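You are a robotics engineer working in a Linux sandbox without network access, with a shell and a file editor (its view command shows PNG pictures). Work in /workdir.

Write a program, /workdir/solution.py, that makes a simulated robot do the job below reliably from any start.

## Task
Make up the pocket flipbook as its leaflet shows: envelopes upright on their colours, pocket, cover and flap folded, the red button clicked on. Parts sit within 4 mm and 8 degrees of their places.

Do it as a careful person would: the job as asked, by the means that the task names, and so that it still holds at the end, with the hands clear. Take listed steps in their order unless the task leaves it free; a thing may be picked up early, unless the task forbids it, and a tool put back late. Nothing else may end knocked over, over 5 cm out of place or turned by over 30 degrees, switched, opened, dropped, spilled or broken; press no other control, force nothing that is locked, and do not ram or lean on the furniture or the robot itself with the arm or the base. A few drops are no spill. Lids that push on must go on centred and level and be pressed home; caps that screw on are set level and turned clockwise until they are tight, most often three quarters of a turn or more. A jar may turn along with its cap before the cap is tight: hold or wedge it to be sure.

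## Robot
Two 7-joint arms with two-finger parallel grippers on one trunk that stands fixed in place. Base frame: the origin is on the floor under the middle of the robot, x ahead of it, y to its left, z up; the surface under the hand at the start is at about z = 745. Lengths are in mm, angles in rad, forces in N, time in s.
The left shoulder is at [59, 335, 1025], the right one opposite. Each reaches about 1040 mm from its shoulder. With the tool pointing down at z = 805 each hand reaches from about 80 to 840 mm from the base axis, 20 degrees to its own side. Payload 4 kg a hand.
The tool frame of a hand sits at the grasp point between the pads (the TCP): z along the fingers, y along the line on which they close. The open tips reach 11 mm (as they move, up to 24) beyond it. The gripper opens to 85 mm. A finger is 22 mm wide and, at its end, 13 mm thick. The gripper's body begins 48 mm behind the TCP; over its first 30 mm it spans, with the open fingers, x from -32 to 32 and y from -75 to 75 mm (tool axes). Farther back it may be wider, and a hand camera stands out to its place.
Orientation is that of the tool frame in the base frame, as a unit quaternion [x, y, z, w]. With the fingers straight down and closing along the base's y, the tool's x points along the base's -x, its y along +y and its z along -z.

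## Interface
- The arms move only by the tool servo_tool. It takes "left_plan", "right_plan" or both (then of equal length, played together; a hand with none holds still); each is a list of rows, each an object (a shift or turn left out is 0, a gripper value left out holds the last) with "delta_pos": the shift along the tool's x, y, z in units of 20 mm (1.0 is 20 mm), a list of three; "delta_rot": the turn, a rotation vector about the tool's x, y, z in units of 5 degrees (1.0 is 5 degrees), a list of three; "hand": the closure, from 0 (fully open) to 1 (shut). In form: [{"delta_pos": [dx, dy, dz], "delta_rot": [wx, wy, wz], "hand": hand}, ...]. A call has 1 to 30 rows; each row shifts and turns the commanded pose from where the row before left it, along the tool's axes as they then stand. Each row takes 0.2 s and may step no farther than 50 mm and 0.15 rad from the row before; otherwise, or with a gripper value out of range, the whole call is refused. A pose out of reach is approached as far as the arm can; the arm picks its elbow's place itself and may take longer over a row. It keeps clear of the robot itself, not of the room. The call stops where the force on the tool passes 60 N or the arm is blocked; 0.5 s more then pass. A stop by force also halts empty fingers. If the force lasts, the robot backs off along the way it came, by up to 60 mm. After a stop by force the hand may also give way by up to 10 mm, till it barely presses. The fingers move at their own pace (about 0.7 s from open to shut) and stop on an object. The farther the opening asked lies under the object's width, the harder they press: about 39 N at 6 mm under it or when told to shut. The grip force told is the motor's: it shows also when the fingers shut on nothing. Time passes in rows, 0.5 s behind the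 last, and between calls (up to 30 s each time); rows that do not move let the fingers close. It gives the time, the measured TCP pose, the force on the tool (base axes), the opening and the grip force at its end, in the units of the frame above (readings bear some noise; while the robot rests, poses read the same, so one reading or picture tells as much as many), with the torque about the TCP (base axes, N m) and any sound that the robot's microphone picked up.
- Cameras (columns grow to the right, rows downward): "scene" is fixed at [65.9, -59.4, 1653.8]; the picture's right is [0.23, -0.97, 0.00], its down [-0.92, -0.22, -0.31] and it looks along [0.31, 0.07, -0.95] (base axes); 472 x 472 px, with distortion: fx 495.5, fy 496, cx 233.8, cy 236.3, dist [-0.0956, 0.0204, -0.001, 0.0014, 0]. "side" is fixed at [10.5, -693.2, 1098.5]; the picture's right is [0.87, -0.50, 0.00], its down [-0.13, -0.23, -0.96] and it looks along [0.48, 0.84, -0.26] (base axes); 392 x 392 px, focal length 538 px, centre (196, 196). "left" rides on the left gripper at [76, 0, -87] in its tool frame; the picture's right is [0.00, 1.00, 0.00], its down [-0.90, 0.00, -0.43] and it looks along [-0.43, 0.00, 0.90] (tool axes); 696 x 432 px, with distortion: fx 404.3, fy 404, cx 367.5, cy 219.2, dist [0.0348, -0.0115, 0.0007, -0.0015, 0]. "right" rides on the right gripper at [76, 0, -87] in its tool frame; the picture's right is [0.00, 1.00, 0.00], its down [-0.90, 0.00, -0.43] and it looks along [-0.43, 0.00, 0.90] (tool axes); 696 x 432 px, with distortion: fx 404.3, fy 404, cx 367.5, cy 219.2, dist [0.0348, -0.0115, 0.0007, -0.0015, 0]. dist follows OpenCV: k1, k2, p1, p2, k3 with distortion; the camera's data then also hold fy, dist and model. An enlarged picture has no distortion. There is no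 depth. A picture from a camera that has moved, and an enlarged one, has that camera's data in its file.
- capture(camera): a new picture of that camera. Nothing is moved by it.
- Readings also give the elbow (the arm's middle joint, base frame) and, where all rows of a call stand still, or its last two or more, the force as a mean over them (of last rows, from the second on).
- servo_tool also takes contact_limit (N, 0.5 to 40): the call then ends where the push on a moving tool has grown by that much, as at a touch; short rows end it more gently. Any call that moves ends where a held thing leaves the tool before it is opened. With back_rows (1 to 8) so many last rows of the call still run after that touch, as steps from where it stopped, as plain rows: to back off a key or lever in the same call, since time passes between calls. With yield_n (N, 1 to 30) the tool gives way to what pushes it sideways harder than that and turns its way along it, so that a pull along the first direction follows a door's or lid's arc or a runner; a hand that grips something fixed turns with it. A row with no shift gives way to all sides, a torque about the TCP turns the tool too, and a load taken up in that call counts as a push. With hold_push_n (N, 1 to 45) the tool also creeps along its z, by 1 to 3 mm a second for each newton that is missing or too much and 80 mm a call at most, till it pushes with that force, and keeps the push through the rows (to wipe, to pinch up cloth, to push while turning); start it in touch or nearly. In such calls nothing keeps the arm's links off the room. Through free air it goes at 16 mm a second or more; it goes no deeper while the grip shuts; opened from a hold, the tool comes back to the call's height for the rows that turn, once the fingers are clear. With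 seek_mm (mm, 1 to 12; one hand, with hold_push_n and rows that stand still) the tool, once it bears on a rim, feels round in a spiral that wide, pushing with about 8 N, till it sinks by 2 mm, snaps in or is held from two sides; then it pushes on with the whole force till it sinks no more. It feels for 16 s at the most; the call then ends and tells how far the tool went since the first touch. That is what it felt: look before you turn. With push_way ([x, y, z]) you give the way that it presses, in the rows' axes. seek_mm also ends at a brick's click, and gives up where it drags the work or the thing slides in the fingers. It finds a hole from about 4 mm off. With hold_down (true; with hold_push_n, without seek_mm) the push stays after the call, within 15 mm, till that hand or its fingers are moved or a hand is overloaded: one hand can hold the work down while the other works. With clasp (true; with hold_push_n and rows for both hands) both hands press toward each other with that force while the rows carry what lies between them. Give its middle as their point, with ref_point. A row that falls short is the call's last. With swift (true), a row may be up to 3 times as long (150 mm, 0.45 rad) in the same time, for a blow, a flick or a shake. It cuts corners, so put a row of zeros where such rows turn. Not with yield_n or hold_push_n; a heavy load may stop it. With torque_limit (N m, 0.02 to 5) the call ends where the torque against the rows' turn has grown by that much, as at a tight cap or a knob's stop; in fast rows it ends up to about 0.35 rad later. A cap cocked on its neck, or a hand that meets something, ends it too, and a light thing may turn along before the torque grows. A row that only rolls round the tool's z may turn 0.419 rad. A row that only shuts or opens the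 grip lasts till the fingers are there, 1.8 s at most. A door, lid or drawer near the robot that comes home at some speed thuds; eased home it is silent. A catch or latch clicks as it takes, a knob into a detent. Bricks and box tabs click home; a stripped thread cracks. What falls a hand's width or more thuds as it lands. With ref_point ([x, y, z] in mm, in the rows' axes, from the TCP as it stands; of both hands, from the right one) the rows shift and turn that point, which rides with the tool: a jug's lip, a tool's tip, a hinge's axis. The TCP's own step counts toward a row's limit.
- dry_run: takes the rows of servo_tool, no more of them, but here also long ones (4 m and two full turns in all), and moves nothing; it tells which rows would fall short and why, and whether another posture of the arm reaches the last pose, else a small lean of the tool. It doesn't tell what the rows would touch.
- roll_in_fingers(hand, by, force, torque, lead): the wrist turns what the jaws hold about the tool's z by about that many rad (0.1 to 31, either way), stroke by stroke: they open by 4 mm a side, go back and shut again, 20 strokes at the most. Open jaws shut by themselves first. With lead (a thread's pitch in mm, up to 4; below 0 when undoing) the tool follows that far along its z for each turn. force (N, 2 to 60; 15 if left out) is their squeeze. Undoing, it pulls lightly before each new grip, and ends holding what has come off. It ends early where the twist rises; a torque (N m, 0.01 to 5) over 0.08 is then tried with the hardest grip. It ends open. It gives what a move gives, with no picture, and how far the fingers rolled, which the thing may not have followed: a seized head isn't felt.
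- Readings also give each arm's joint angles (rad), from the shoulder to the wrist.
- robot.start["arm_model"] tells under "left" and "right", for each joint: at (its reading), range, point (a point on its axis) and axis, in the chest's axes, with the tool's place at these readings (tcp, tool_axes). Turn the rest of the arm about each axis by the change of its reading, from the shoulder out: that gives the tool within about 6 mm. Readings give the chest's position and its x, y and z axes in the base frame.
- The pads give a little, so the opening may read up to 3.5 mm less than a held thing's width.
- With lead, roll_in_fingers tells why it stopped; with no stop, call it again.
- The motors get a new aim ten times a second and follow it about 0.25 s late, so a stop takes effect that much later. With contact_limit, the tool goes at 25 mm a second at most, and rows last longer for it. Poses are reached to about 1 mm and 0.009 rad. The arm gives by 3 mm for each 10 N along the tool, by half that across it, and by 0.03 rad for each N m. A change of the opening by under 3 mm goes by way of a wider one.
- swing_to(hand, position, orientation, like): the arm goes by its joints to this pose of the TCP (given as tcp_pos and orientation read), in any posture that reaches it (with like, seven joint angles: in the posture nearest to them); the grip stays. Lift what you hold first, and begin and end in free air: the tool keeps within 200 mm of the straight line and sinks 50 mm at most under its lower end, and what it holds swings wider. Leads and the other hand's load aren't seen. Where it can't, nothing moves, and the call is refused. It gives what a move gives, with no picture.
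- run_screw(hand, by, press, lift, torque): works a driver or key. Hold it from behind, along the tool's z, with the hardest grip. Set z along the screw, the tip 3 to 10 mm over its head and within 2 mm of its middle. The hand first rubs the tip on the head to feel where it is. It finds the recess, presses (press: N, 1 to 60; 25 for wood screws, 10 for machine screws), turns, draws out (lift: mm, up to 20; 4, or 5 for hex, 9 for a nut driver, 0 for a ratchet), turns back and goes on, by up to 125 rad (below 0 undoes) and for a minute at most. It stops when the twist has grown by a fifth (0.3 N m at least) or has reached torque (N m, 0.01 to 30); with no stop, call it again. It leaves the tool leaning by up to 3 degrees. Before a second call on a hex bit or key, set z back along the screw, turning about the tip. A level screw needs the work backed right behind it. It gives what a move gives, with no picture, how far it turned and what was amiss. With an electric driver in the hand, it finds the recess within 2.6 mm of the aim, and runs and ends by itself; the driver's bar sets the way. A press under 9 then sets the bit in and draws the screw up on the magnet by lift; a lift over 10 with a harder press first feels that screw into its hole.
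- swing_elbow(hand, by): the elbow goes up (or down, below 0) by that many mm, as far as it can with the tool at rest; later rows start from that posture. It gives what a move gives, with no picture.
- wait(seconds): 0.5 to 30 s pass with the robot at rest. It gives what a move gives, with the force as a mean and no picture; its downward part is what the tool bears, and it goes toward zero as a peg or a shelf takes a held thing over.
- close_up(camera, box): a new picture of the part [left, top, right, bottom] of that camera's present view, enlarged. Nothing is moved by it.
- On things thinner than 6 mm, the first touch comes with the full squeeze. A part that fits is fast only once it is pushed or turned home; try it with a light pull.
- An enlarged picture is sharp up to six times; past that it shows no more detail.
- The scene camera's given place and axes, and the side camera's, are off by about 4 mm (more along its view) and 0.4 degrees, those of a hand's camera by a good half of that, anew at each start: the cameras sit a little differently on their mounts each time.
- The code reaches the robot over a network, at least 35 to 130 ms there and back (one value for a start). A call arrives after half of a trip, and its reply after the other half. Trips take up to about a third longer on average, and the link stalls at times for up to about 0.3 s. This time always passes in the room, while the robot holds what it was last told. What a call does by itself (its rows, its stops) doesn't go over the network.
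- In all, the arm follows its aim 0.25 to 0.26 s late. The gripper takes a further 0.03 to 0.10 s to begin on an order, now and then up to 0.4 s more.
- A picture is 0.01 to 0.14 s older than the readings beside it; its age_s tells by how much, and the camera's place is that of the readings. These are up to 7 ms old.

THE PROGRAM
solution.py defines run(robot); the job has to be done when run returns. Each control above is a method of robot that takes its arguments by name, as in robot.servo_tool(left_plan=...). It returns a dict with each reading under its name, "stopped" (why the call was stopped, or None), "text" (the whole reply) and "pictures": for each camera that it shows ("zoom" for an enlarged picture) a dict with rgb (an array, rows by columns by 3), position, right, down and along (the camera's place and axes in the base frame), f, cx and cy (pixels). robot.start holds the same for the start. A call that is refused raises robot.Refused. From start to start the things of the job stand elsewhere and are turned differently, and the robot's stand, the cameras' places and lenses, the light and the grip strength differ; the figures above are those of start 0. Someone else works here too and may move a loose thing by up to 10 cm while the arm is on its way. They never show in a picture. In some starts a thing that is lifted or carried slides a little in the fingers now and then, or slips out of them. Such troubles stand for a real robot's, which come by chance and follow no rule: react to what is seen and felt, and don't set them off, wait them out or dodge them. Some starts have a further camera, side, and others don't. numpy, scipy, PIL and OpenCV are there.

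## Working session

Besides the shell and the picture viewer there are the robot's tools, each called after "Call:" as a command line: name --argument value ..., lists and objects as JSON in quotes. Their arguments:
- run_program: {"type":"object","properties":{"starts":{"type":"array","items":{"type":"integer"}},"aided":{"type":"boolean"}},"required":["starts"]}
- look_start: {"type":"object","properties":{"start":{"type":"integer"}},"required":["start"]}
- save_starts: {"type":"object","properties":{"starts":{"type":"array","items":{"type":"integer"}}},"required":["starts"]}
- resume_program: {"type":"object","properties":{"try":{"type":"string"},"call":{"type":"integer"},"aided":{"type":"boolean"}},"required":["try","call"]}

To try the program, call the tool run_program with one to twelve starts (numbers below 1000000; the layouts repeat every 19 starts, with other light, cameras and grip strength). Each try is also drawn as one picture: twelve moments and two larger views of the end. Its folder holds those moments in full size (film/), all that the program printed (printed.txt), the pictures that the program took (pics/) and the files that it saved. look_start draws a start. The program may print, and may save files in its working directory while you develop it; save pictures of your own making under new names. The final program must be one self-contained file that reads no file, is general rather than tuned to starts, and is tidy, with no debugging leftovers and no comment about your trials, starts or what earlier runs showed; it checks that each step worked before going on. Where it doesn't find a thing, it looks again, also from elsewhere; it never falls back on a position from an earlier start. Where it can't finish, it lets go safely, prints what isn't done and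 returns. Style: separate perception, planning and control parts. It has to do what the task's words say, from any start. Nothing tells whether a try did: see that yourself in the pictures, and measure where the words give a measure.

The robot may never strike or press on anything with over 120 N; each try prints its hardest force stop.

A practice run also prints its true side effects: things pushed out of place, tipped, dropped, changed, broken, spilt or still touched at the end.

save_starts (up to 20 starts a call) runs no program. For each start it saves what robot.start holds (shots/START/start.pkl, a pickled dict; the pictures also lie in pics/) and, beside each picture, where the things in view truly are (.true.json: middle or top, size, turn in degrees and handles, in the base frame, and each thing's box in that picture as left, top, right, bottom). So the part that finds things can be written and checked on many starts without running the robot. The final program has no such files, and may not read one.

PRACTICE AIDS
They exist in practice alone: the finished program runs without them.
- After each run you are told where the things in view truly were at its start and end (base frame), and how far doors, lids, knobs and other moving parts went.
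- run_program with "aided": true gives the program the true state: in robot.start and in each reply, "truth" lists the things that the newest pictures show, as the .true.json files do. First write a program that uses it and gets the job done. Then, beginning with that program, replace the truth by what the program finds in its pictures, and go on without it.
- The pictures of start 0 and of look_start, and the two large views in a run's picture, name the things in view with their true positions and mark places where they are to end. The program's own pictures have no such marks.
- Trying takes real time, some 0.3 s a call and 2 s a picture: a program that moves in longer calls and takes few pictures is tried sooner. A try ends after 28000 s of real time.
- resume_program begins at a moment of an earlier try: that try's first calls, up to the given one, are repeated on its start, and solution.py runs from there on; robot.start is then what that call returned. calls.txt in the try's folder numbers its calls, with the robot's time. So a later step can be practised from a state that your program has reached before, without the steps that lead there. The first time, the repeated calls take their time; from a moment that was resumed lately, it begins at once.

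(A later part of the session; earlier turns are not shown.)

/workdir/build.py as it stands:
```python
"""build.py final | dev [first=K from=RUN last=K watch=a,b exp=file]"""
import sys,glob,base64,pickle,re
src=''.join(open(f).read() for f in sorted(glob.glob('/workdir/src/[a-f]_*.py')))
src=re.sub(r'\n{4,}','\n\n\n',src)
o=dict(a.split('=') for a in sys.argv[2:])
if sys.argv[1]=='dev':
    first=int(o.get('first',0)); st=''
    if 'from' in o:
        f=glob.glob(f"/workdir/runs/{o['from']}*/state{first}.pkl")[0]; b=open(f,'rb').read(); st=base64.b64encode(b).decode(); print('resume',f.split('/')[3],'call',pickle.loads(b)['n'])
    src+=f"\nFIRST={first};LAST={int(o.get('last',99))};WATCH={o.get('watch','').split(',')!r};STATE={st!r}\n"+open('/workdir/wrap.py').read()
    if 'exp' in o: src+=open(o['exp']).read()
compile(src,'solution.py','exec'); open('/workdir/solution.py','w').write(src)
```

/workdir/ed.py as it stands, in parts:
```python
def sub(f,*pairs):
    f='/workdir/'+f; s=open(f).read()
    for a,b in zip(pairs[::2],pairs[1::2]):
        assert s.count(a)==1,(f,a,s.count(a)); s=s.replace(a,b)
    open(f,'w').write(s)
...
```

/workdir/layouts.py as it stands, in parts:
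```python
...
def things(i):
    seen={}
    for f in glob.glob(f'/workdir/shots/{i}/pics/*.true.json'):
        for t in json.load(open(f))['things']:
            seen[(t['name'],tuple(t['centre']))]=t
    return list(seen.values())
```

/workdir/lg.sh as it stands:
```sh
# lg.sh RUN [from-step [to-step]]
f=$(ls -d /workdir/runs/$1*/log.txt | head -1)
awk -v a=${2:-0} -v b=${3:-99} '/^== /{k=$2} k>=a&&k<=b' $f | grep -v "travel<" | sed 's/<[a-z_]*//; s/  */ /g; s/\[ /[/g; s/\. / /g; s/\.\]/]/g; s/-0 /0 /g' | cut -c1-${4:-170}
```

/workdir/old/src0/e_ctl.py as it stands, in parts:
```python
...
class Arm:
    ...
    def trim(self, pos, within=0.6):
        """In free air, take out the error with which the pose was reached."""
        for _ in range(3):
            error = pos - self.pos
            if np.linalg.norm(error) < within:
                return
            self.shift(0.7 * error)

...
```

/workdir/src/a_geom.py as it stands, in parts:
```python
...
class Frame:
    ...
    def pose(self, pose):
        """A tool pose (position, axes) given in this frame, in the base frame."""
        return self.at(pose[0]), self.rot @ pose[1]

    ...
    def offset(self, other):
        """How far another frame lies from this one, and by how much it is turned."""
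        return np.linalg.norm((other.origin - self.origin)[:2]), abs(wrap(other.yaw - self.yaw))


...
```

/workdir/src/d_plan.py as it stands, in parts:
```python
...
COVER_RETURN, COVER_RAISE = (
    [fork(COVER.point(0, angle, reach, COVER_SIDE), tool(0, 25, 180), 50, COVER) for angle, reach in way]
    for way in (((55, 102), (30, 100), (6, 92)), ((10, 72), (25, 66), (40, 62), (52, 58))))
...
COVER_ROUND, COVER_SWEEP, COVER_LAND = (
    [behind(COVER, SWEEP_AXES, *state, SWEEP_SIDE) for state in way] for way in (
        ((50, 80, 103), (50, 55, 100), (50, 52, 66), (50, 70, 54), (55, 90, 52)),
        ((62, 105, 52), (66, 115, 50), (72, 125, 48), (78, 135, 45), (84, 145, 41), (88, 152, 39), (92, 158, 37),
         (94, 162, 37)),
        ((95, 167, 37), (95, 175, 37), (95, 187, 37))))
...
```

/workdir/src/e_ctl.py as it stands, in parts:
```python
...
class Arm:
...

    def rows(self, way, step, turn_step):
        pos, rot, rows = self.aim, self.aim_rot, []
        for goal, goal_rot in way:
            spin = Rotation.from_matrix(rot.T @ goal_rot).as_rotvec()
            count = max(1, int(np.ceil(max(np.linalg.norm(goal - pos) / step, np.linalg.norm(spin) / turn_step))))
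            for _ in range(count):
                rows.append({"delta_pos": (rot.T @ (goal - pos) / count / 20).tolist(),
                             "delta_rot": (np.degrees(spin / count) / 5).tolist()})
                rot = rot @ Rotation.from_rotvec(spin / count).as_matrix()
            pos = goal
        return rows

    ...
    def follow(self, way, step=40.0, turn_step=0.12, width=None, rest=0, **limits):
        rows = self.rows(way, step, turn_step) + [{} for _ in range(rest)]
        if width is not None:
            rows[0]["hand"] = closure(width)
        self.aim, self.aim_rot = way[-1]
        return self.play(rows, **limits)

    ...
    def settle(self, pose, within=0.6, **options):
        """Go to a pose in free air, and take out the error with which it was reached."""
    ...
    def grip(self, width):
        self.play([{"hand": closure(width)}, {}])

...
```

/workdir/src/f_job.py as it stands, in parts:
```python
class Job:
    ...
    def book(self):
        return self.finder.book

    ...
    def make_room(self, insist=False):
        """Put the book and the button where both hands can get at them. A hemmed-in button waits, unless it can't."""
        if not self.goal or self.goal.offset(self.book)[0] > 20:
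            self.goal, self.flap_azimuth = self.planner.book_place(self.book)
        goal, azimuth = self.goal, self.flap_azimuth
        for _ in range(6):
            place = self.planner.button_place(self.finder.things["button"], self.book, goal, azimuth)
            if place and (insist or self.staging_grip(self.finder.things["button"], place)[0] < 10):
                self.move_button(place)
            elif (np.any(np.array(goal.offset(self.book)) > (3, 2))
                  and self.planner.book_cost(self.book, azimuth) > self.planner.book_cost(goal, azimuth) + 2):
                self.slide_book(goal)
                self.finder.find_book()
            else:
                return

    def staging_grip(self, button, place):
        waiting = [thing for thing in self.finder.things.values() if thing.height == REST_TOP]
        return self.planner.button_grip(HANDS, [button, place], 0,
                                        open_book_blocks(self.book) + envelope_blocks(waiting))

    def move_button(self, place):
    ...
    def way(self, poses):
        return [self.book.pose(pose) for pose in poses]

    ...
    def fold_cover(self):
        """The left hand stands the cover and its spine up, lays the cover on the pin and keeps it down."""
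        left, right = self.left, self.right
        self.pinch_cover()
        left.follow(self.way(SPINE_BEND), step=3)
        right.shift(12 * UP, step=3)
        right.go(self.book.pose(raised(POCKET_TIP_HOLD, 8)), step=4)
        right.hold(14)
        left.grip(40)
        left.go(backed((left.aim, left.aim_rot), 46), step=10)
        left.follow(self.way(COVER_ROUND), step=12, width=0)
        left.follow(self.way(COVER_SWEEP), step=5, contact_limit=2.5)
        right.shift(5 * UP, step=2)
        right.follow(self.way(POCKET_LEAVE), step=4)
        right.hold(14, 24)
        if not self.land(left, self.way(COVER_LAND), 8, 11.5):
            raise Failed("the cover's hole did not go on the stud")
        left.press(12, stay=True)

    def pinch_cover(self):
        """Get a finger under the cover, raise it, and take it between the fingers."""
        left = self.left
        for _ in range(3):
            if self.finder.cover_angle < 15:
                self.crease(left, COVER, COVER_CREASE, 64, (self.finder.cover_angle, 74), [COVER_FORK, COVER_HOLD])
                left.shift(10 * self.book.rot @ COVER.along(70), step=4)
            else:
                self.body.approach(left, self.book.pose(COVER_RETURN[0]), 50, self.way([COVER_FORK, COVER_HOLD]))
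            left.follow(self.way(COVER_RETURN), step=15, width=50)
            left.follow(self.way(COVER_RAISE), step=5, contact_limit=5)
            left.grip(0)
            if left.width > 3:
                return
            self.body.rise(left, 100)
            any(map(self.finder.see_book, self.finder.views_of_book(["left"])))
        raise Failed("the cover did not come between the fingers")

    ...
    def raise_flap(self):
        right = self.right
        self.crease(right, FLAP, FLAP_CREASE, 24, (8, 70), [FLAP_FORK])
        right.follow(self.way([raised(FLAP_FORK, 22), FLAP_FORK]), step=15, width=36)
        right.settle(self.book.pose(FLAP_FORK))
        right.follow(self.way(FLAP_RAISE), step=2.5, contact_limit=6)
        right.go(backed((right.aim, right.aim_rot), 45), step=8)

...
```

```bash
cd /workdir && cat src/b_view.py src/b_w_fit.py
```

```text
# ======================================================================== perception

class View:
    """A picture with its camera's place and lens; `correction` shifts and tilts it, in the axes of its `mount`."""

    def __init__(self, picture, mount, correction):
        self.rgb = np.asarray(picture["rgb"], np.float32)
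        self.mount = mount
        shift, spin = self.corrected(correction)
        self.position = np.array(picture["position"], float) + shift
        self.axes = spin @ np.column_stack([picture["right"], picture["down"], picture["along"]])
        self.focal = np.array([picture["f"], picture.get("fy", picture["f"])])
        self.centre = np.array([picture["cx"], picture["cy"]])
        self.dist = picture.get("dist", (0, 0, 0, 0, 0))
        self.size = np.array(self.rgb.shape[1::-1])
        self.free = np.ones(self.rgb.shape[:2], np.float32)

    def corrected(self, correction):
        """A correction as a shift and a turn in the base frame."""
        tilt = self.mount[:, :2] @ np.radians(correction[3:])
        return self.mount @ correction[:3], Rotation.from_rotvec(tilt).as_matrix()

    def project(self, points):
        """Pixels (counted from the picture's corner) of points in the base frame."""
        seen = (points - self.position) @ self.axes
        x, y = (np.clip(seen[..., k] / np.maximum(seen[..., 2], 1.0), -1.3, 1.3) for k in (0, 1))
        k1, k2, p1, p2, k3 = self.dist
        r2 = x * x + y * y
        gain = 1 + r2 * (k1 + r2 * (k2 + r2 * k3))
        return self.centre + self.focal * np.stack([x * gain + 2 * p1 * x * y + p2 * (r2 + 2 * x * x),
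                                                    y * gain + p1 * (r2 + 2 * y * y) + 2 * p2 * x * y], -1)

    def scale(self, points):
        """Pixels per mm at these points."""
        return self.focal[0] / np.maximum((points - self.position) @ self.axes[:, 2], 1.0)

    def hide(self, points, radius):
        """Mark what lies behind small balls at these points as not seen."""
        points = points[(points - self.position) @ self.axes[:, 2] > 30]
        for pixel, scale in zip(self.project(points), self.scale(points)):
            cv2.circle(self.free, (int(pixel[0]), int(pixel[1])), int(radius * scale) + 1, 0, -1)

    def sample(self, points, spacing=0.0):
        """The tones (see `tones`) at a grid of points that far apart, and where they can be seen."""
        grid = (self.project(points) - 0.5).astype(np.float32)
        blur = 0.4 * spacing * self.scale(points.mean((0, 1)))
        image = cv2.GaussianBlur(self.rgb, (0, 0), blur) if blur > 0.5 else self.rgb
        colours, free = (cv2.remap(i, grid, None, cv2.INTER_LINEAR) for i in (image, self.free))
        return tones(colours), free > 0.99


def tones(rgb):
    """Red against green, blue against green, and brightness, all on log scales: shade changes only the last."""
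    red, green, blue = np.moveaxis(np.log(rgb + 10), -1, 0)
    return red - green, blue - green, green


def ramp(value, low, high):
    return np.clip((value - low) / (high - low), 0, 1)


def box(u, v, width, depth):
    return lambda x, y: (np.abs(x - u) <= width / 2) & (np.abs(y - v) <= depth / 2)


def rim(u, v, width, depth, broad):
    """A band of this breadth round a box."""
    inner, outer = box(u, v, width, depth), box(u, v, width + 2 * broad, depth + 2 * broad)
    return lambda x, y: outer(x, y) & ~inner(x, y)


def ring(inner, outer):
    return lambda x, y: (np.hypot(x, y) >= inner) & (np.hypot(x, y) <= outer)


class Overhead:
    """A square of a level plane, redrawn from a view as seen from straight above."""

    def __init__(self, view, middle, height, span, cell):
        self.view, self.height, self.cell = view, height, cell
        ticks = np.arange(-span, span + cell / 2, cell)
        x, y = np.meshgrid(middle[0] + ticks, middle[1] + ticks, indexing="ij")
        self.points = np.stack([x, y, np.full_like(x, TABLE + height)], -1)
        (self.red, self.blue, self.light), self.seen = view.sample(self.points, cell)

    def tint(self, name):
        """How surely each cell shows this colour, from 0 to 1."""
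        red, blue = self.red, self.blue
        if name == "red":
            share = cv2.morphologyEx(ramp(red, 0.45, 0.7), cv2.MORPH_CLOSE, np.ones((int(8 / self.cell) | 1,) * 2))
        elif name == "blue":
            share = ramp(-red, 0.05, 0.2) * ramp(blue, -0.1, 0.0)
        elif name == "green":
            share = ramp(-red, 0.12, 0.3) * ramp(-blue, 0.02, 0.1)
        elif name == "dark":
            share = ramp(-self.light, -4.3, -3.9) * ramp(blue - red, -0.3, -0.15)
        else:
            wood = self.seen & (np.abs(red - 0.19) < 0.1) & (np.abs(blue + 0.36) < 0.12)
            level = np.median((blue - red)[wood]) if wood.any() else -0.52
            share = ramp(blue - red - level, 0.1, 0.22) * ramp(red, -0.2, -0.1) * ramp(self.light, 4.2, 4.6)
        return (share * self.seen).astype(np.float32)

    def within(self, frame, shape):
        """The cells of a shape in a frame that are seen."""
        return shape(*np.moveaxis(frame.local(self.points), -1, 0)[:2]) & self.seen

    def distance(self, point):
        return np.linalg.norm((self.points - point)[..., :2], axis=-1)

    def match(self, pattern, size, yaws, handicap=0.0):
        """The frame in which a pattern of (colour, weight, shape) fits best, and its score: 1 for a perfect fit."""
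        ticks = np.arange(-np.ceil(size / self.cell), np.ceil(size / self.cell) + 1) * self.cell
        x, y = np.meshgrid(ticks, ticks, indexing="ij")
        tints = {name: self.tint(name) for name, _, _ in pattern}
        best, best_score = None, -np.inf
        for yaw in yaws:
            cos, sin, _ = heading(yaw)
            kernels = {name: np.zeros_like(x, np.float32) for name in tints}
            for name, weight, shape in pattern:
                inside = shape(x * cos + y * sin, y * cos - x * sin)
                kernels[name] += weight * inside / inside.sum()
            scores = sum(cv2.filter2D(tints[name], -1, kernels[name], borderType=cv2.BORDER_CONSTANT)
                         for name in tints)
            scores = cv2.GaussianBlur(scores, (0, 0), 0.7) - handicap
            peak = np.unravel_index(scores.argmax(), scores.shape)
            if scores[peak] > best_score:
                best, best_score = Frame(*self.points[peak][:2], yaw), scores[peak]
        return best, float(best_score)

    def behind(self, leaflet):
        """The cells that are hidden by the leaflet, whose pictures look like the things."""
        if leaflet is None:
            return False
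        eye, cells = leaflet.local(self.view.position), leaflet.local(self.points)
        face = heading(LEAFLET_LEAN) @ [V, -UP, U]
        share = (-eye @ face) / np.maximum((cells - eye) @ face, 1e-6)
        hit = eye + share[..., None] * (cells - eye)
        return (share < 1) & (np.abs(hit[..., 0]) < LEAFLET_WIDTH / 2 + 10) & (hit[..., 2] < LEAFLET_HEIGHT + 20)


def book_pattern(bare):
    pattern = []
    for colour in ("red", "blue", "green"):
        u, v, _ = slot(colour, 5)
        pattern += [(colour, 1 / 3, rim(u, v, 51, 34, 6)), (colour, -1 / 3, rim(u, v, 71, 53, 6))]
        if bare:
            pattern.append((colour, -1 / 3, box(u, v, 40, 24)))
    return pattern


def envelope_pattern(colour):
    return [(colour, 1, box(0, 0, 59, 41)), (colour, -1, rim(0, 0, 66, 48, 7))]


BUTTON_PATTERN = [("red", 1, ring(0, 7.5)), ("red", -2, ring(15, 22))]
LEAFLET_PATTERN = [("pale", 1, box(0, 8, 410, 12)), ("pale", -1, box(0, -6, 410, 8)),
                   ("pale", -0.15, box(-230, 5, 20, 10)), ("pale", -0.15, box(230, 5, 20, 10))]


def paleness(red, blue, light):
    return blue - np.abs(red) + 0.2 * light


EDGE_TONES = {"red": lambda red, blue, light: red, "blue": lambda red, blue, light: blue - red,
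              "green": lambda red, blue, light: -red, "cream": paleness}


def edges(corners):
    """Points along the sides of a polygon that runs anticlockwise, and the level directions out of it."""
    points, outward = [], []
    for start, end in zip(corners, np.roll(corners, -1, 0)):
        share = np.linspace(0.08, 0.92, int(np.linalg.norm(end - start) / 3))[:, None]
        points.append(start + share * (end - start))
        outward.append(np.tile(unit(np.cross(end - start, UP)), (len(share), 1)))
    return np.vstack(points), np.vstack(outward)


def corners(width, depth):
    return np.array([[-1, -1, 0], [1, -1, 0], [1, 1, 0], [-1, 1, 0]]) * [width / 2, depth / 2, 0]


def silhouette(frame, outline, profile, eye):
    """The outline of a low solid as an eye sees it. Its profile lists (inset, height) from the foot up."""
    points, outward = frame.at(outline[0]), outline[1] @ frame.rot.T
    slant = np.sum((points - eye) * outward, 1) / (eye[2] - frame.origin[2])
    inset, height = np.array(profile, float).T
    edge = (slant[:, None] * height - inset).argmax(1)
    return points - inset[edge, None] * outward + height[edge, None] * UP, outward


def trace(view, points, outward, tone, reach):
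    """Where, within `reach` of each point, the tone falls most steeply going outward; and if that is to be trusted."""
    steps = np.arange(-reach - 1, reach + 1.01, 0.2)
    along = np.cross(UP, outward)
    lines = points[:, None] + steps[:, None] * outward[:, None]
    samples = [view.sample(lines + shift * along[:, None]) for shift in (-1, 0, 1)]
    level = np.mean([tone(*values) for values, _ in samples], 0).astype(np.float32)
    fall = -np.gradient(cv2.GaussianBlur(level, (9, 1), 1.6), 0.2, axis=1)
    peak = 5 + fall[:, 5:-5].argmax(1)
    before, top, after = (fall[np.arange(len(peak)), peak + k] for k in (-1, 0, 1))
    found = steps[peak] + 0.1 * np.clip((after - before) / np.maximum(2 * top - before - after, 1e-6), -1, 1)
    seen = np.all([free for _, free in samples], (0, 2))
    return points + found[:, None] * outward, seen, seen & (top > 0.03)


def fit_outline(views, shape, tone, guess, spread):
    """Fit shape(values, view) -> (points, outward) to the edges in the views.

    `spread` tells how far each value may lie from its guess. Gives the values and the share of the outline that fits.
    """
    guess = values = np.array(guess, float)
    for reach in (5.0, 2.5, 1.2):
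        targets, normals, seen = [], [], 0
        for view in views:
            points, outward = shape(values, view)
            found, visible, good = trace(view, points, outward, tone, reach)
            along = np.cross(UP, outward[good])
            pixels = view.project(found[good])
            across = unit(view.project(found[good] + along) - pixels)[:, ::-1] * [1, -1]
            targets.append((view, good, pixels, across / view.scale(found[good])[:, None]))
            normals.append(outward[good, :2])
            seen += max(visible.sum(), 0.4 * len(points))

        def misfit(trial):
            return np.concatenate([np.sum((view.project(shape(trial, view)[0][good]) - pixels) * across, 1)
                                   for view, good, pixels, across in targets])

        values = least_squares(lambda trial: np.r_[misfit(trial), 0.3 * (trial - guess) / spread], values,
                               loss="soft_l1" if reach > 4 else "cauchy", f_scale=0.3, max_nfev=25).x
    fitting = np.vstack(normals)[np.abs(misfit(values)) < 0.6]
    pinned = np.linalg.eigvalsh(fitting.T @ fitting)[0] > 5
    return values, pinned * len(fitting) / seen


BACK_OUTLINE = edges(corners(2 * COVER.hinge, 2 * POCKET.hinge))
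COVER_OUTLINE = edges(corners(COVER.length, 2 * POCKET.hinge))
ENVELOPE_OUTLINE = edges(corners(*ENVELOPE))


def open_book_shape(values, view):
    """The white back and cover of the open book at (x, y, yaw, cover's angle) and, if given, a camera's error."""
    book, angle = Frame(*values[:3]), values[3]
    reach, side, _ = ([COVER.length / 2, 0, 0] + COVER_OUTLINE[0] * [-1, 1, 1]).T
    cover = COVER.point(0, angle, reach[:, None], side[:, None], 0.5)
    points = book.at(np.vstack([BACK_OUTLINE[0] + UP, cover]))
    if len(values) > 4:
        shift, spin = view.corrected(values[4:])
        points = view.position + (points - view.position - shift) @ spin
    return points, np.vstack([BACK_OUTLINE[1], COVER_OUTLINE[1]]) @ book.rot.T


def envelope_shape(values, view):
    return silhouette(Frame(*values), ENVELOPE_OUTLINE, [(0, 0), (0, ENVELOPE_THICK)], view.position)


def button_shape(values, view):
    frame = Frame(values[0], values[1], 0, values[2])
    return silhouette(frame, (BUTTON_RADIUS * CIRCLE, CIRCLE), BUTTON_PROFILE, view.position)


def find_snowflake(view, colour, middle, reach):
    """The middle of the snowflake on an envelope's top near a point, or None."""
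    over = Overhead(view, middle, middle[2] - TABLE, reach + 16, 0.4)
    level = (over.red if colour in ("blue", "green") else -over.red).astype(np.float32)
    level = cv2.GaussianBlur(level, (0, 0), 0.8)
    strokes = cv2.morphologyEx(level, cv2.MORPH_TOPHAT, cv2.getStructuringElement(cv2.MORPH_ELLIPSE, (13, 13)))
    strokes = ramp(strokes, 0.02, 0.07 if colour == "cream" else 0.14) * over.seen
    x, y = np.meshgrid(*[np.arange(-32, 33) * over.cell] * 2)
    flake, around = ring(3, 8.3)(x, y), ring(9.3, 12)(x, y)
    scores = cv2.filter2D(strokes.astype(np.float32), -1, flake / flake.sum() - around / around.sum())
    scores[over.distance(middle) > reach] = -1
    peak = np.unravel_index(scores.argmax(), scores.shape)
    return over.points[peak] if scores[peak] > 0.1 else None


def find_pin(view, near, reach):
    """The tip of the brass pin near a point, or None. The view has to slant, so that the tip stands out."""
    over = Overhead(view, near, PIN[2] - PIN_BALL, reach + 18, 0.15)
    brass = (cv2.GaussianBlur(over.blue, (0, 0), 1.0) < -0.58) & (over.red < 0.7) & over.seen
    brass = cv2.morphologyEx(brass.astype(np.uint8), cv2.MORPH_CLOSE, np.ones((7, 7)))
    count, labels, stats, _ = cv2.connectedComponentsWithStats(cv2.morphologyEx(brass, cv2.MORPH_OPEN, np.ones((3, 3))))
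    sight = unit(near - view.position)
    away = unit(sight * [1, 1, 0])
    tips = []
    for label in range(1, count):
        if 25 < stats[label, cv2.CC_STAT_AREA] * over.cell ** 2 < 300:
            points = over.points[labels == label]
            ahead = points @ away
            tip = points[ahead > ahead.max() - 1.2].mean(0)
            tips.append(tip + away * (ahead.max() - tip @ away + PIN_BALL / sight[2]))
    tips = [tip for tip in tips if np.linalg.norm((tip - near)[:2]) < reach]
    return min(tips, key=lambda tip: np.linalg.norm(tip - near), default=None)


def spot_book(view, near, span, bare=False):
    """The open book, roughly, by its coloured frames; or None."""
    yaws = range(-165, -14, 5)
    book, score = Overhead(view, near, 4, span, 3).match(book_pattern(bare), 150, yaws)
    return book if score > 0.3 else None


def spot_leaflet(view, book):
    """The middle of the leaflet's foot behind the book, or None."""
    over = Overhead(view, book.at([0, 170, 0]), 0, 420, 3)
    u, v, _ = np.moveaxis(book.local(over.points), -1, 0)
    leaflet, score = over.match(LEAFLET_PATTERN, 245, book.yaw + np.arange(-46, 47, 2),
                                (np.abs(u) > 260) | (v < 55) | (v > 320))
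    return leaflet if score > 0.4 else None


def spot(name, view, near, span, leaflet, not_at=()):
    """An envelope or the button, roughly, and rather near a point than far from it; or None."""
    button = name == "button"
    over = Overhead(view, near, BUTTON_HEIGHT / 2 if button else REST_TOP, span, 2 if button else 2.5)
    handicap = over.behind(leaflet) + 0.0008 * np.maximum(over.distance(near) - 200, 0)
    handicap += sum(over.distance(frame.origin) < 40 for frame in not_at)
    frame, score = (over.match(BUTTON_PATTERN, 22, [0], handicap) if button else
                    over.match(envelope_pattern(name), 55, range(-180, 0, 6), handicap))
    return frame if score > (0.45 if button else 0.55) else None


def measure_book(view, guess, cover_angle):
    """The open book and its cover's angle from its white outline, or None."""
    starts = [(guess, cover_angle)]
    if rough := spot_book(view, guess.origin, 250):
        starts += [(rough, angle) for angle in (4, 16, 30)]
    starts += [(guess.moved(0, v), cover_angle) for v in (-6, 6)]
    best, best_share = None, 0.6
    for book, angle in starts:
        values, share = fit_outline([view], open_book_shape, paleness, [*book.origin[:2], book.yaw, angle],
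                                    [10, 10, 5, 4])
        if share > best_share + 0.01:
            best, best_share = (Frame(*values[:3]), values[3]), share
    return best


def shows_pocket_folded(view, book):
    """Whether the pocket's greenish outside lies over the cream envelope."""
    over = Overhead(view, book.origin, 6, 70, 1)
    pocket, paper = (over.red[over.within(book, box(u, v, 36, 8))] for u, v in ((0, -53), (-10, 0)))
    return min(len(pocket), len(paper)) > 30 and np.median(pocket) < np.median(paper) - 0.04


def shows_book_shut(view, book):
    """Whether the dark cover lies on the book, and the pale flap on the cover."""
    over = Overhead(view, book.origin, 10, 80, 1)
    cover, flap = (over.tint("dark")[over.within(book, part)] for part in (box(-25, 0, 24, 100), box(30, 0, 18, 50)))
    return min(len(cover), len(flap)) > 30 and cover.mean() > 0.5 and flap.mean() < 0.3


def measure_camera(views, guess):
    """The book and a hand camera's correction, from views of the book with the hand turned differently; or None."""
    values, share = fit_outline(views, open_book_shape, paleness, [*guess.origin[:2], guess.yaw, 6] + [0] * 5,
                                [20, 20, 10, 3, 4, 4, 4, 0.3, 0.3])
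    return (Frame(*values[:3]), values[4:]) if share > 0.8 and np.abs(values[4:]).max() < 10 else None


def along_sight(view, frame, height):
    """A frame moved along the line of sight to the height at which the thing is known to lie."""
    sight = frame.origin - view.position
    return Frame(*(frame.origin + sight * (height - frame.height) / sight[2])[:2], frame.yaw, height)


def measure_envelope(view, colour, guess, book):
    """An envelope's underside, with v toward its snowflake; or None."""
    values, share = fit_outline([view], envelope_shape, EDGE_TONES[colour],
                                [*guess.origin[:2], guess.yaw, REST_TOP - ENVELOPE_THICK], [20, 20, 10, 10])
    if share < 0.55 or not -12 < values[3] < REST_TOP + 8:
        return None
    frame = Frame(*values)
    u, v, _ = book.local(frame.origin)
    on_book = -135 < u < 85 and abs(v) < 60
    frame = along_sight(view, frame, 3.0 if on_book else REST_TOP if frame.height > 5 else 0.0)
    for candidate in (frame, frame.moved(0, 0, 180)):
        if find_snowflake(view, colour, candidate.at(SNOWFLAKE), 3) is not None:
            return candidate
    return None


def measure_button(view, guess, held=False):
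    """The middle of the button's foot, or None. A held button's height is taken as known."""
    values, share = fit_outline([view], button_shape, EDGE_TONES["red"], [*guess.origin[:2], guess.height],
                                [20, 20, 0.01 if held else 6])
    if share < (0.5 if held else 0.65) or abs(values[2] - guess.height) > 30:
        return None
    return along_sight(view, Frame(*values[:2], 0, values[2]), guess.height)


class Eyes:
    """Takes pictures, with the cameras' errors taken out and the hands masked."""

    def __init__(self, robot, arms):
        self.robot, self.arms = robot, arms
        self.corrections = {camera: np.zeros(5) for camera in (*arms, "scene")}

    def view(self, camera, around=None, radius=30):
        """A new view; enlarged round a point, if one is given."""
        view = self.wrap(camera, self.robot.capture(camera=camera)["pictures"][camera])
        if around is not None:
            pixel, half = view.project(around), radius * view.scale(around) * np.array([1.4, 1])
            part = np.clip([pixel - half, pixel + half], 0, view.size).astype(int)
            if np.all(part[1] - part[0] > 20):
                view = self.wrap(camera, self.robot.close_up(camera=camera, box=part.ravel().tolist())["pictures"]["zoom"])
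        return view

    def wrap(self, camera, picture):
        if camera not in self.arms:
            return View(picture, np.eye(3), self.corrections[camera])
        view = View(picture, self.arms[camera].rot, self.corrections[camera])
        for arm in self.arms.values():
            view.hide(skin((arm.pos, arm.rot), arm.width), 2.5)
        return view
```

```bash
cd /workdir && cat ed.py && sh lg.sh 055_start22 0 2 170 | tail -30; cat runs/055_start55/printed.txt | head -20; ls runs/055_start55 | grep -v '^v[0-9]' 
```

```text
def sub(f,*pairs):
    f='/workdir/'+f; s=open(f).read()
    for a,b in zip(pairs[::2],pairs[1::2]):
        assert s.count(a)==1,(f,a,s.count(a)); s=s.replace(a,b)
    open(f,'w').write(s)
def between(f,a,b,new):
    f='/workdir/'+f; s=open(f).read(); i=s.index(a); j=s.index(b,i+1) if b else len(s); open(f,'w').write(s[:i]+new+s[j:])
 29 see button True (461.3,-136.6,0.0,h0) err [-0.3 1.6] -157.0
 corr [1.6 0.3 -2.6 -0.1 0.2] [-1.7 2.3 5.6 -0.2 0.1] [3 -3 0 0 0] book (452.6,-34.4,-85.8,h0) leaflet (571.1,-87.8,-89.8,h0)
== 1 making room @call 29 t=109
 book_place [24 15] 0 -105 0.0
 button_place [78.6 -13.8] [-145 85]
 34 book True (452.3,-33.1,-86.0,h0) 5.6 err [-0.2 -0.3] -0.0
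 35 slide_book l touch True [-3.2 0.3 1.5] F [0 0 1] w85.3/0
 36 slide_book l press [20.7 15.8 1.1] F [-1 -1 5] w85.7/1
 41 book True (465.8,-53.7,-85.3,h0) 7.7 err [-1.7 0.4] 0.3
 button_place [78.6 -13.8] [-145 85]
 46 book True (465.4,-52.4,-85.5,h0) 5.5 err [-0.3 0.7] 0.5
 47 slide_book l touch True [-3.9 0 1.7] F [0 0 0] w85.2/0
 48 slide_book l press [1.3 4.5 1.3] F [-1 -2 5] w85.2/1
 53 book True (469.9,-57.9,-85.7,h0) 7.2 err [-0.9 0.1] -0.3
 button_place [78.6 -13.8] [-145 85]
== 2 the red envelope @call 53 t=225
 58 see red True (479.8,137.7,-80.4,h13) err [0.7 0.1] 0.4
 snowflake [0.4 0 0 ]
 63 take l grip [-194.2 24.1 11.9] F [-1 0 0] w61.9/17
 66 book True (469.9,-56.0,-85.9,h0) 5.8 err [1 0.1] -0.1
 67 lay_envelope l follow False [-93.3 29.9 17 ] F [0 0 -0] w61.9/17
 snowflake [-0.4 0 0 ]
 71 lay_envelope l touch True [-92.3 31.5 1.7] F [-1 -1 -0] w61.9/17
 72 release l grip [-92.3 31.5 3.7] F [0 0 -0] w69.2/0
 74 book True (470.1,-55.8,-85.8,h0) 1.0 err [1.2 -0.2] -0.2
 snowflake [0.1 0.8 0 ]
 offset 0.8
 75 press_envelope l grip [-91.8 31.9 41.7] F [0 0 1] w0.1/36
 77 press_envelope l touch True [-93.8 31.6 3.8] F [0 1 1] w0.1/34
 78 press_envelope l press [-93.7 31.7 3.5] F [-2 -3 8] w0.1/33
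FAILED the cover the cover's hole did not go on the stud
calls.txt
film
film.png
i184_done6_side.png
i185_done6_scene.png
i227_failed_side.png
i228_failed_scene.png
log.txt
pics
printed.txt
solution.py
state0.pkl
state1.pkl
state2.pkl
state3.pkl
state4.pkl
state5.pkl
state6.pkl
state7.pkl
```

```bash
cd /workdir && for d in runs/05[2-5]*; do n=$(basename $d); echo "$n $(sh lg.sh $n 8 8 150 | grep -E 'raise_flap r follow|land r follow|seat|done8|failed' | sed 's/^ *[0-9]* //; s/ F \[[^]]*\]//; s/ w[0-9.]*\/[0-9]*//; s/raise_flap r //; s/follow //; s/False //; s/seat r press//' | tr '\n' ' ')"; done | grep done8 | cut -c1-260
python - <<'E'
from ed import *
sub('src/f_job.py','''            if place and (insist or self.staging_grip(self.finder.things["button"], place)[0] < 10):
                self.move_button(place)
            elif (np.any(np.array(goal.offset(self.book)) > (3, 2))
''','''            if place and (insist or self.staging_grip(self.finder.things["button"], place)[0] < 10):
                self.move_button(place)
            elif (not place and np.any(np.array(goal.offset(self.book)) > (3, 2))
''',
'''            left.follow(self.way(COVER_RETURN), step=15, width=50)
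            left.follow(self.way(COVER_RAISE), step=5, contact_limit=5)
            left.grip(0)
''','''            left.follow(self.way(COVER_RETURN), step=15, width=50)
            left.trim()
            left.follow(self.way(COVER_RAISE), step=5, contact_limit=5)
            left.trim()
            left.grip(0)
''',
'''        left.follow(self.way(COVER_ROUND), step=12, width=0)
''','''        left.follow(self.way(COVER_ROUND), step=12, width=0)
        left.trim()
''',
'''        right.settle(self.book.pose(FLAP_FORK))
''','''        right.trim()
''')
sub('src/e_ctl.py','''    def rows(self, way''','''    def trim(self):
        """With the hand unloaded, take out part of the drift that pressing leaves between command and pose."""
        self.aim = (self.aim + self.pos) / 2

    def rows(self, way''')
E
python build.py dev last=7 watch=fold_cover,land,seat,pinch_cover
```

```text
052_start13  [20.8 -36.3 12.8] # done8 g48 p130 s100 c81 w95 f86 [-0.6 -0.1] -1.6 0 
052_start16  [21.7 -37.8 12.5] # done8 g46 p132 s99 c81 w96 f86 [-2.4 1 ] -1.3 0 
052_start31  [22.4 -37.4 12.4] # done8 g46 p131 s99 c81 w95 f86 [-1.8 -0.6] -0.3 0 
052_start7  [21.1 -37.9 12.8] # done8 g45 p132 s100 c81 w95 f86 [-1.1 -0.8] -0.6 0 
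053_start20 [78.6 -22.4 15.8] [14.7 -22.3 30.4] land r True [21.7 -37.2 13.5]  [21.8 -37.4 12.9] # done8 g45 p132 s100 c80 w95 f86 [-1.4 -0.2] -1.1 0 
053_start21 [80.2 -22.5 15 ] [14.1 -21.5 29.1] land r True [22.9 -36.7 19 ]  [22.5 -36.9 17.8]  [20.8 -37.1 13.7] # done8 g48 p129 s96 c84 w98 f83 [-2.5 0.5] -1.5 0 
053_start25 [79.1 -23.3 17.5] [14.2 -22.2 29.8] land r True [22.3 -36.3 13.6]  [22.3 -36.6 12.5] # done8 g46 p132 s100 c80 w95 f86 [-0.1 0.5] -0.9 0 
053_start29 [79.8 -21.4 17.2] [14.7 -21.3 29.9] land r True [22.2 -38.3 13.5]  [22.2 -38 12.6] # done8 g49 p129 s100 c81 w95 f86 [-0.5 0.2] -0.6 0 
053_start33 [79.2 -21.5 15.4] [14.1 -22.3 29.5] land r True [22.2 -37.6 13.7]  [21.8 -37.6 12.9] # done8 g47 p131 s100 c81 w95 f86 [-1.7 1 ] -0.0 0 
053_start34 [79.2 -21.9 17.2] [14.2 -22.7 30.2] land r True [22 -37.2 13.6]  [21.8 -37 12.8] # done8 g46 p131 s100 c80 w86 f95 [-1.6 0.5] -0.7 0 
053_start38 [80 -23 15.8] [14.8 -21.5 29.4] land r True [21.2 -37.1 13.5]  [21 -37 12.7] # done8 g47 p131 s100 c81 w95 f86 [-1.2 0.1] -0.8 0 
055_start40 [79.5 -21.3 15.7] [13.6 -21.2 29.2] land r True [21.7 -36.7 13.6]  [21.5 -36.9 12.6] # done8 g49 p129 s100 c81 w95 f86 [-0.5 -1 ] -1.0 0 
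055_start42 [79.5 -21.9 16 ] [15.2 -21.8 29.8] land r True [22.8 -36.7 13.6]  [22.4 -36.6 12.7] # done8 g49 p129 s94 c86 w98 f83 [-2.3 0.2] -1.1 0 
055_start46 [79.1 -22.7 15.8] [13.9 -22.4 29 ] land r True [22.5 -37.5 13.6]  [22.4 -37.6 12.8] # done8 g46 p131 s100 c81 w95 f86 [-1.2 -0.2] -1.8 0 
055_start47 [78.8 -21.2 15.7] [14.9 -22.2 30.2] land r True [22 -36.6 13.8]  [22.3 -36.5 12.6] # done8 g47 p131 s99 c81 w95 f86 [-0.5 0.5] -0.5 0 
055_start49 [80.1 -22.3 17.3] [15.3 -21.8 30.3] land r True [21.8 -37.3 13.7]  [21.8 -37.5 12.6] # done8 g46 p132 s100 c81 w95 f86 [-1.6 -0.6] -0.5 0 
055_start51 [80.2 -22.8 15.8] [14.6 -22.2 29.1] land r True [22.4 -37.4 19.4]  [21.8 -37 16.8]  [21.5 -37.1 12.6] # done8 g46 p132 s99 c81 w96 f85 [-2.2 -0.9] -1.6 0 
055_start52 [79.1 -22.5 15.9] [14.6 -21.7 29.9] land r True [21.9 -36.9 13.4]  [21.8 -36.8 12.9] # done8 g47 p131 s100 c81 w95 f86 [-2.1 1 ] -1.6 0 
055_start56 [79.7 -22.1 16.1] [15.2 -21.8 29.6] land r True [22 -37.3 13.7]  [21.8 -37.3 12.4] # done8 g45 p132 s99 c81 w95 f86 [-0.5 0 ] -1.2 0 
```

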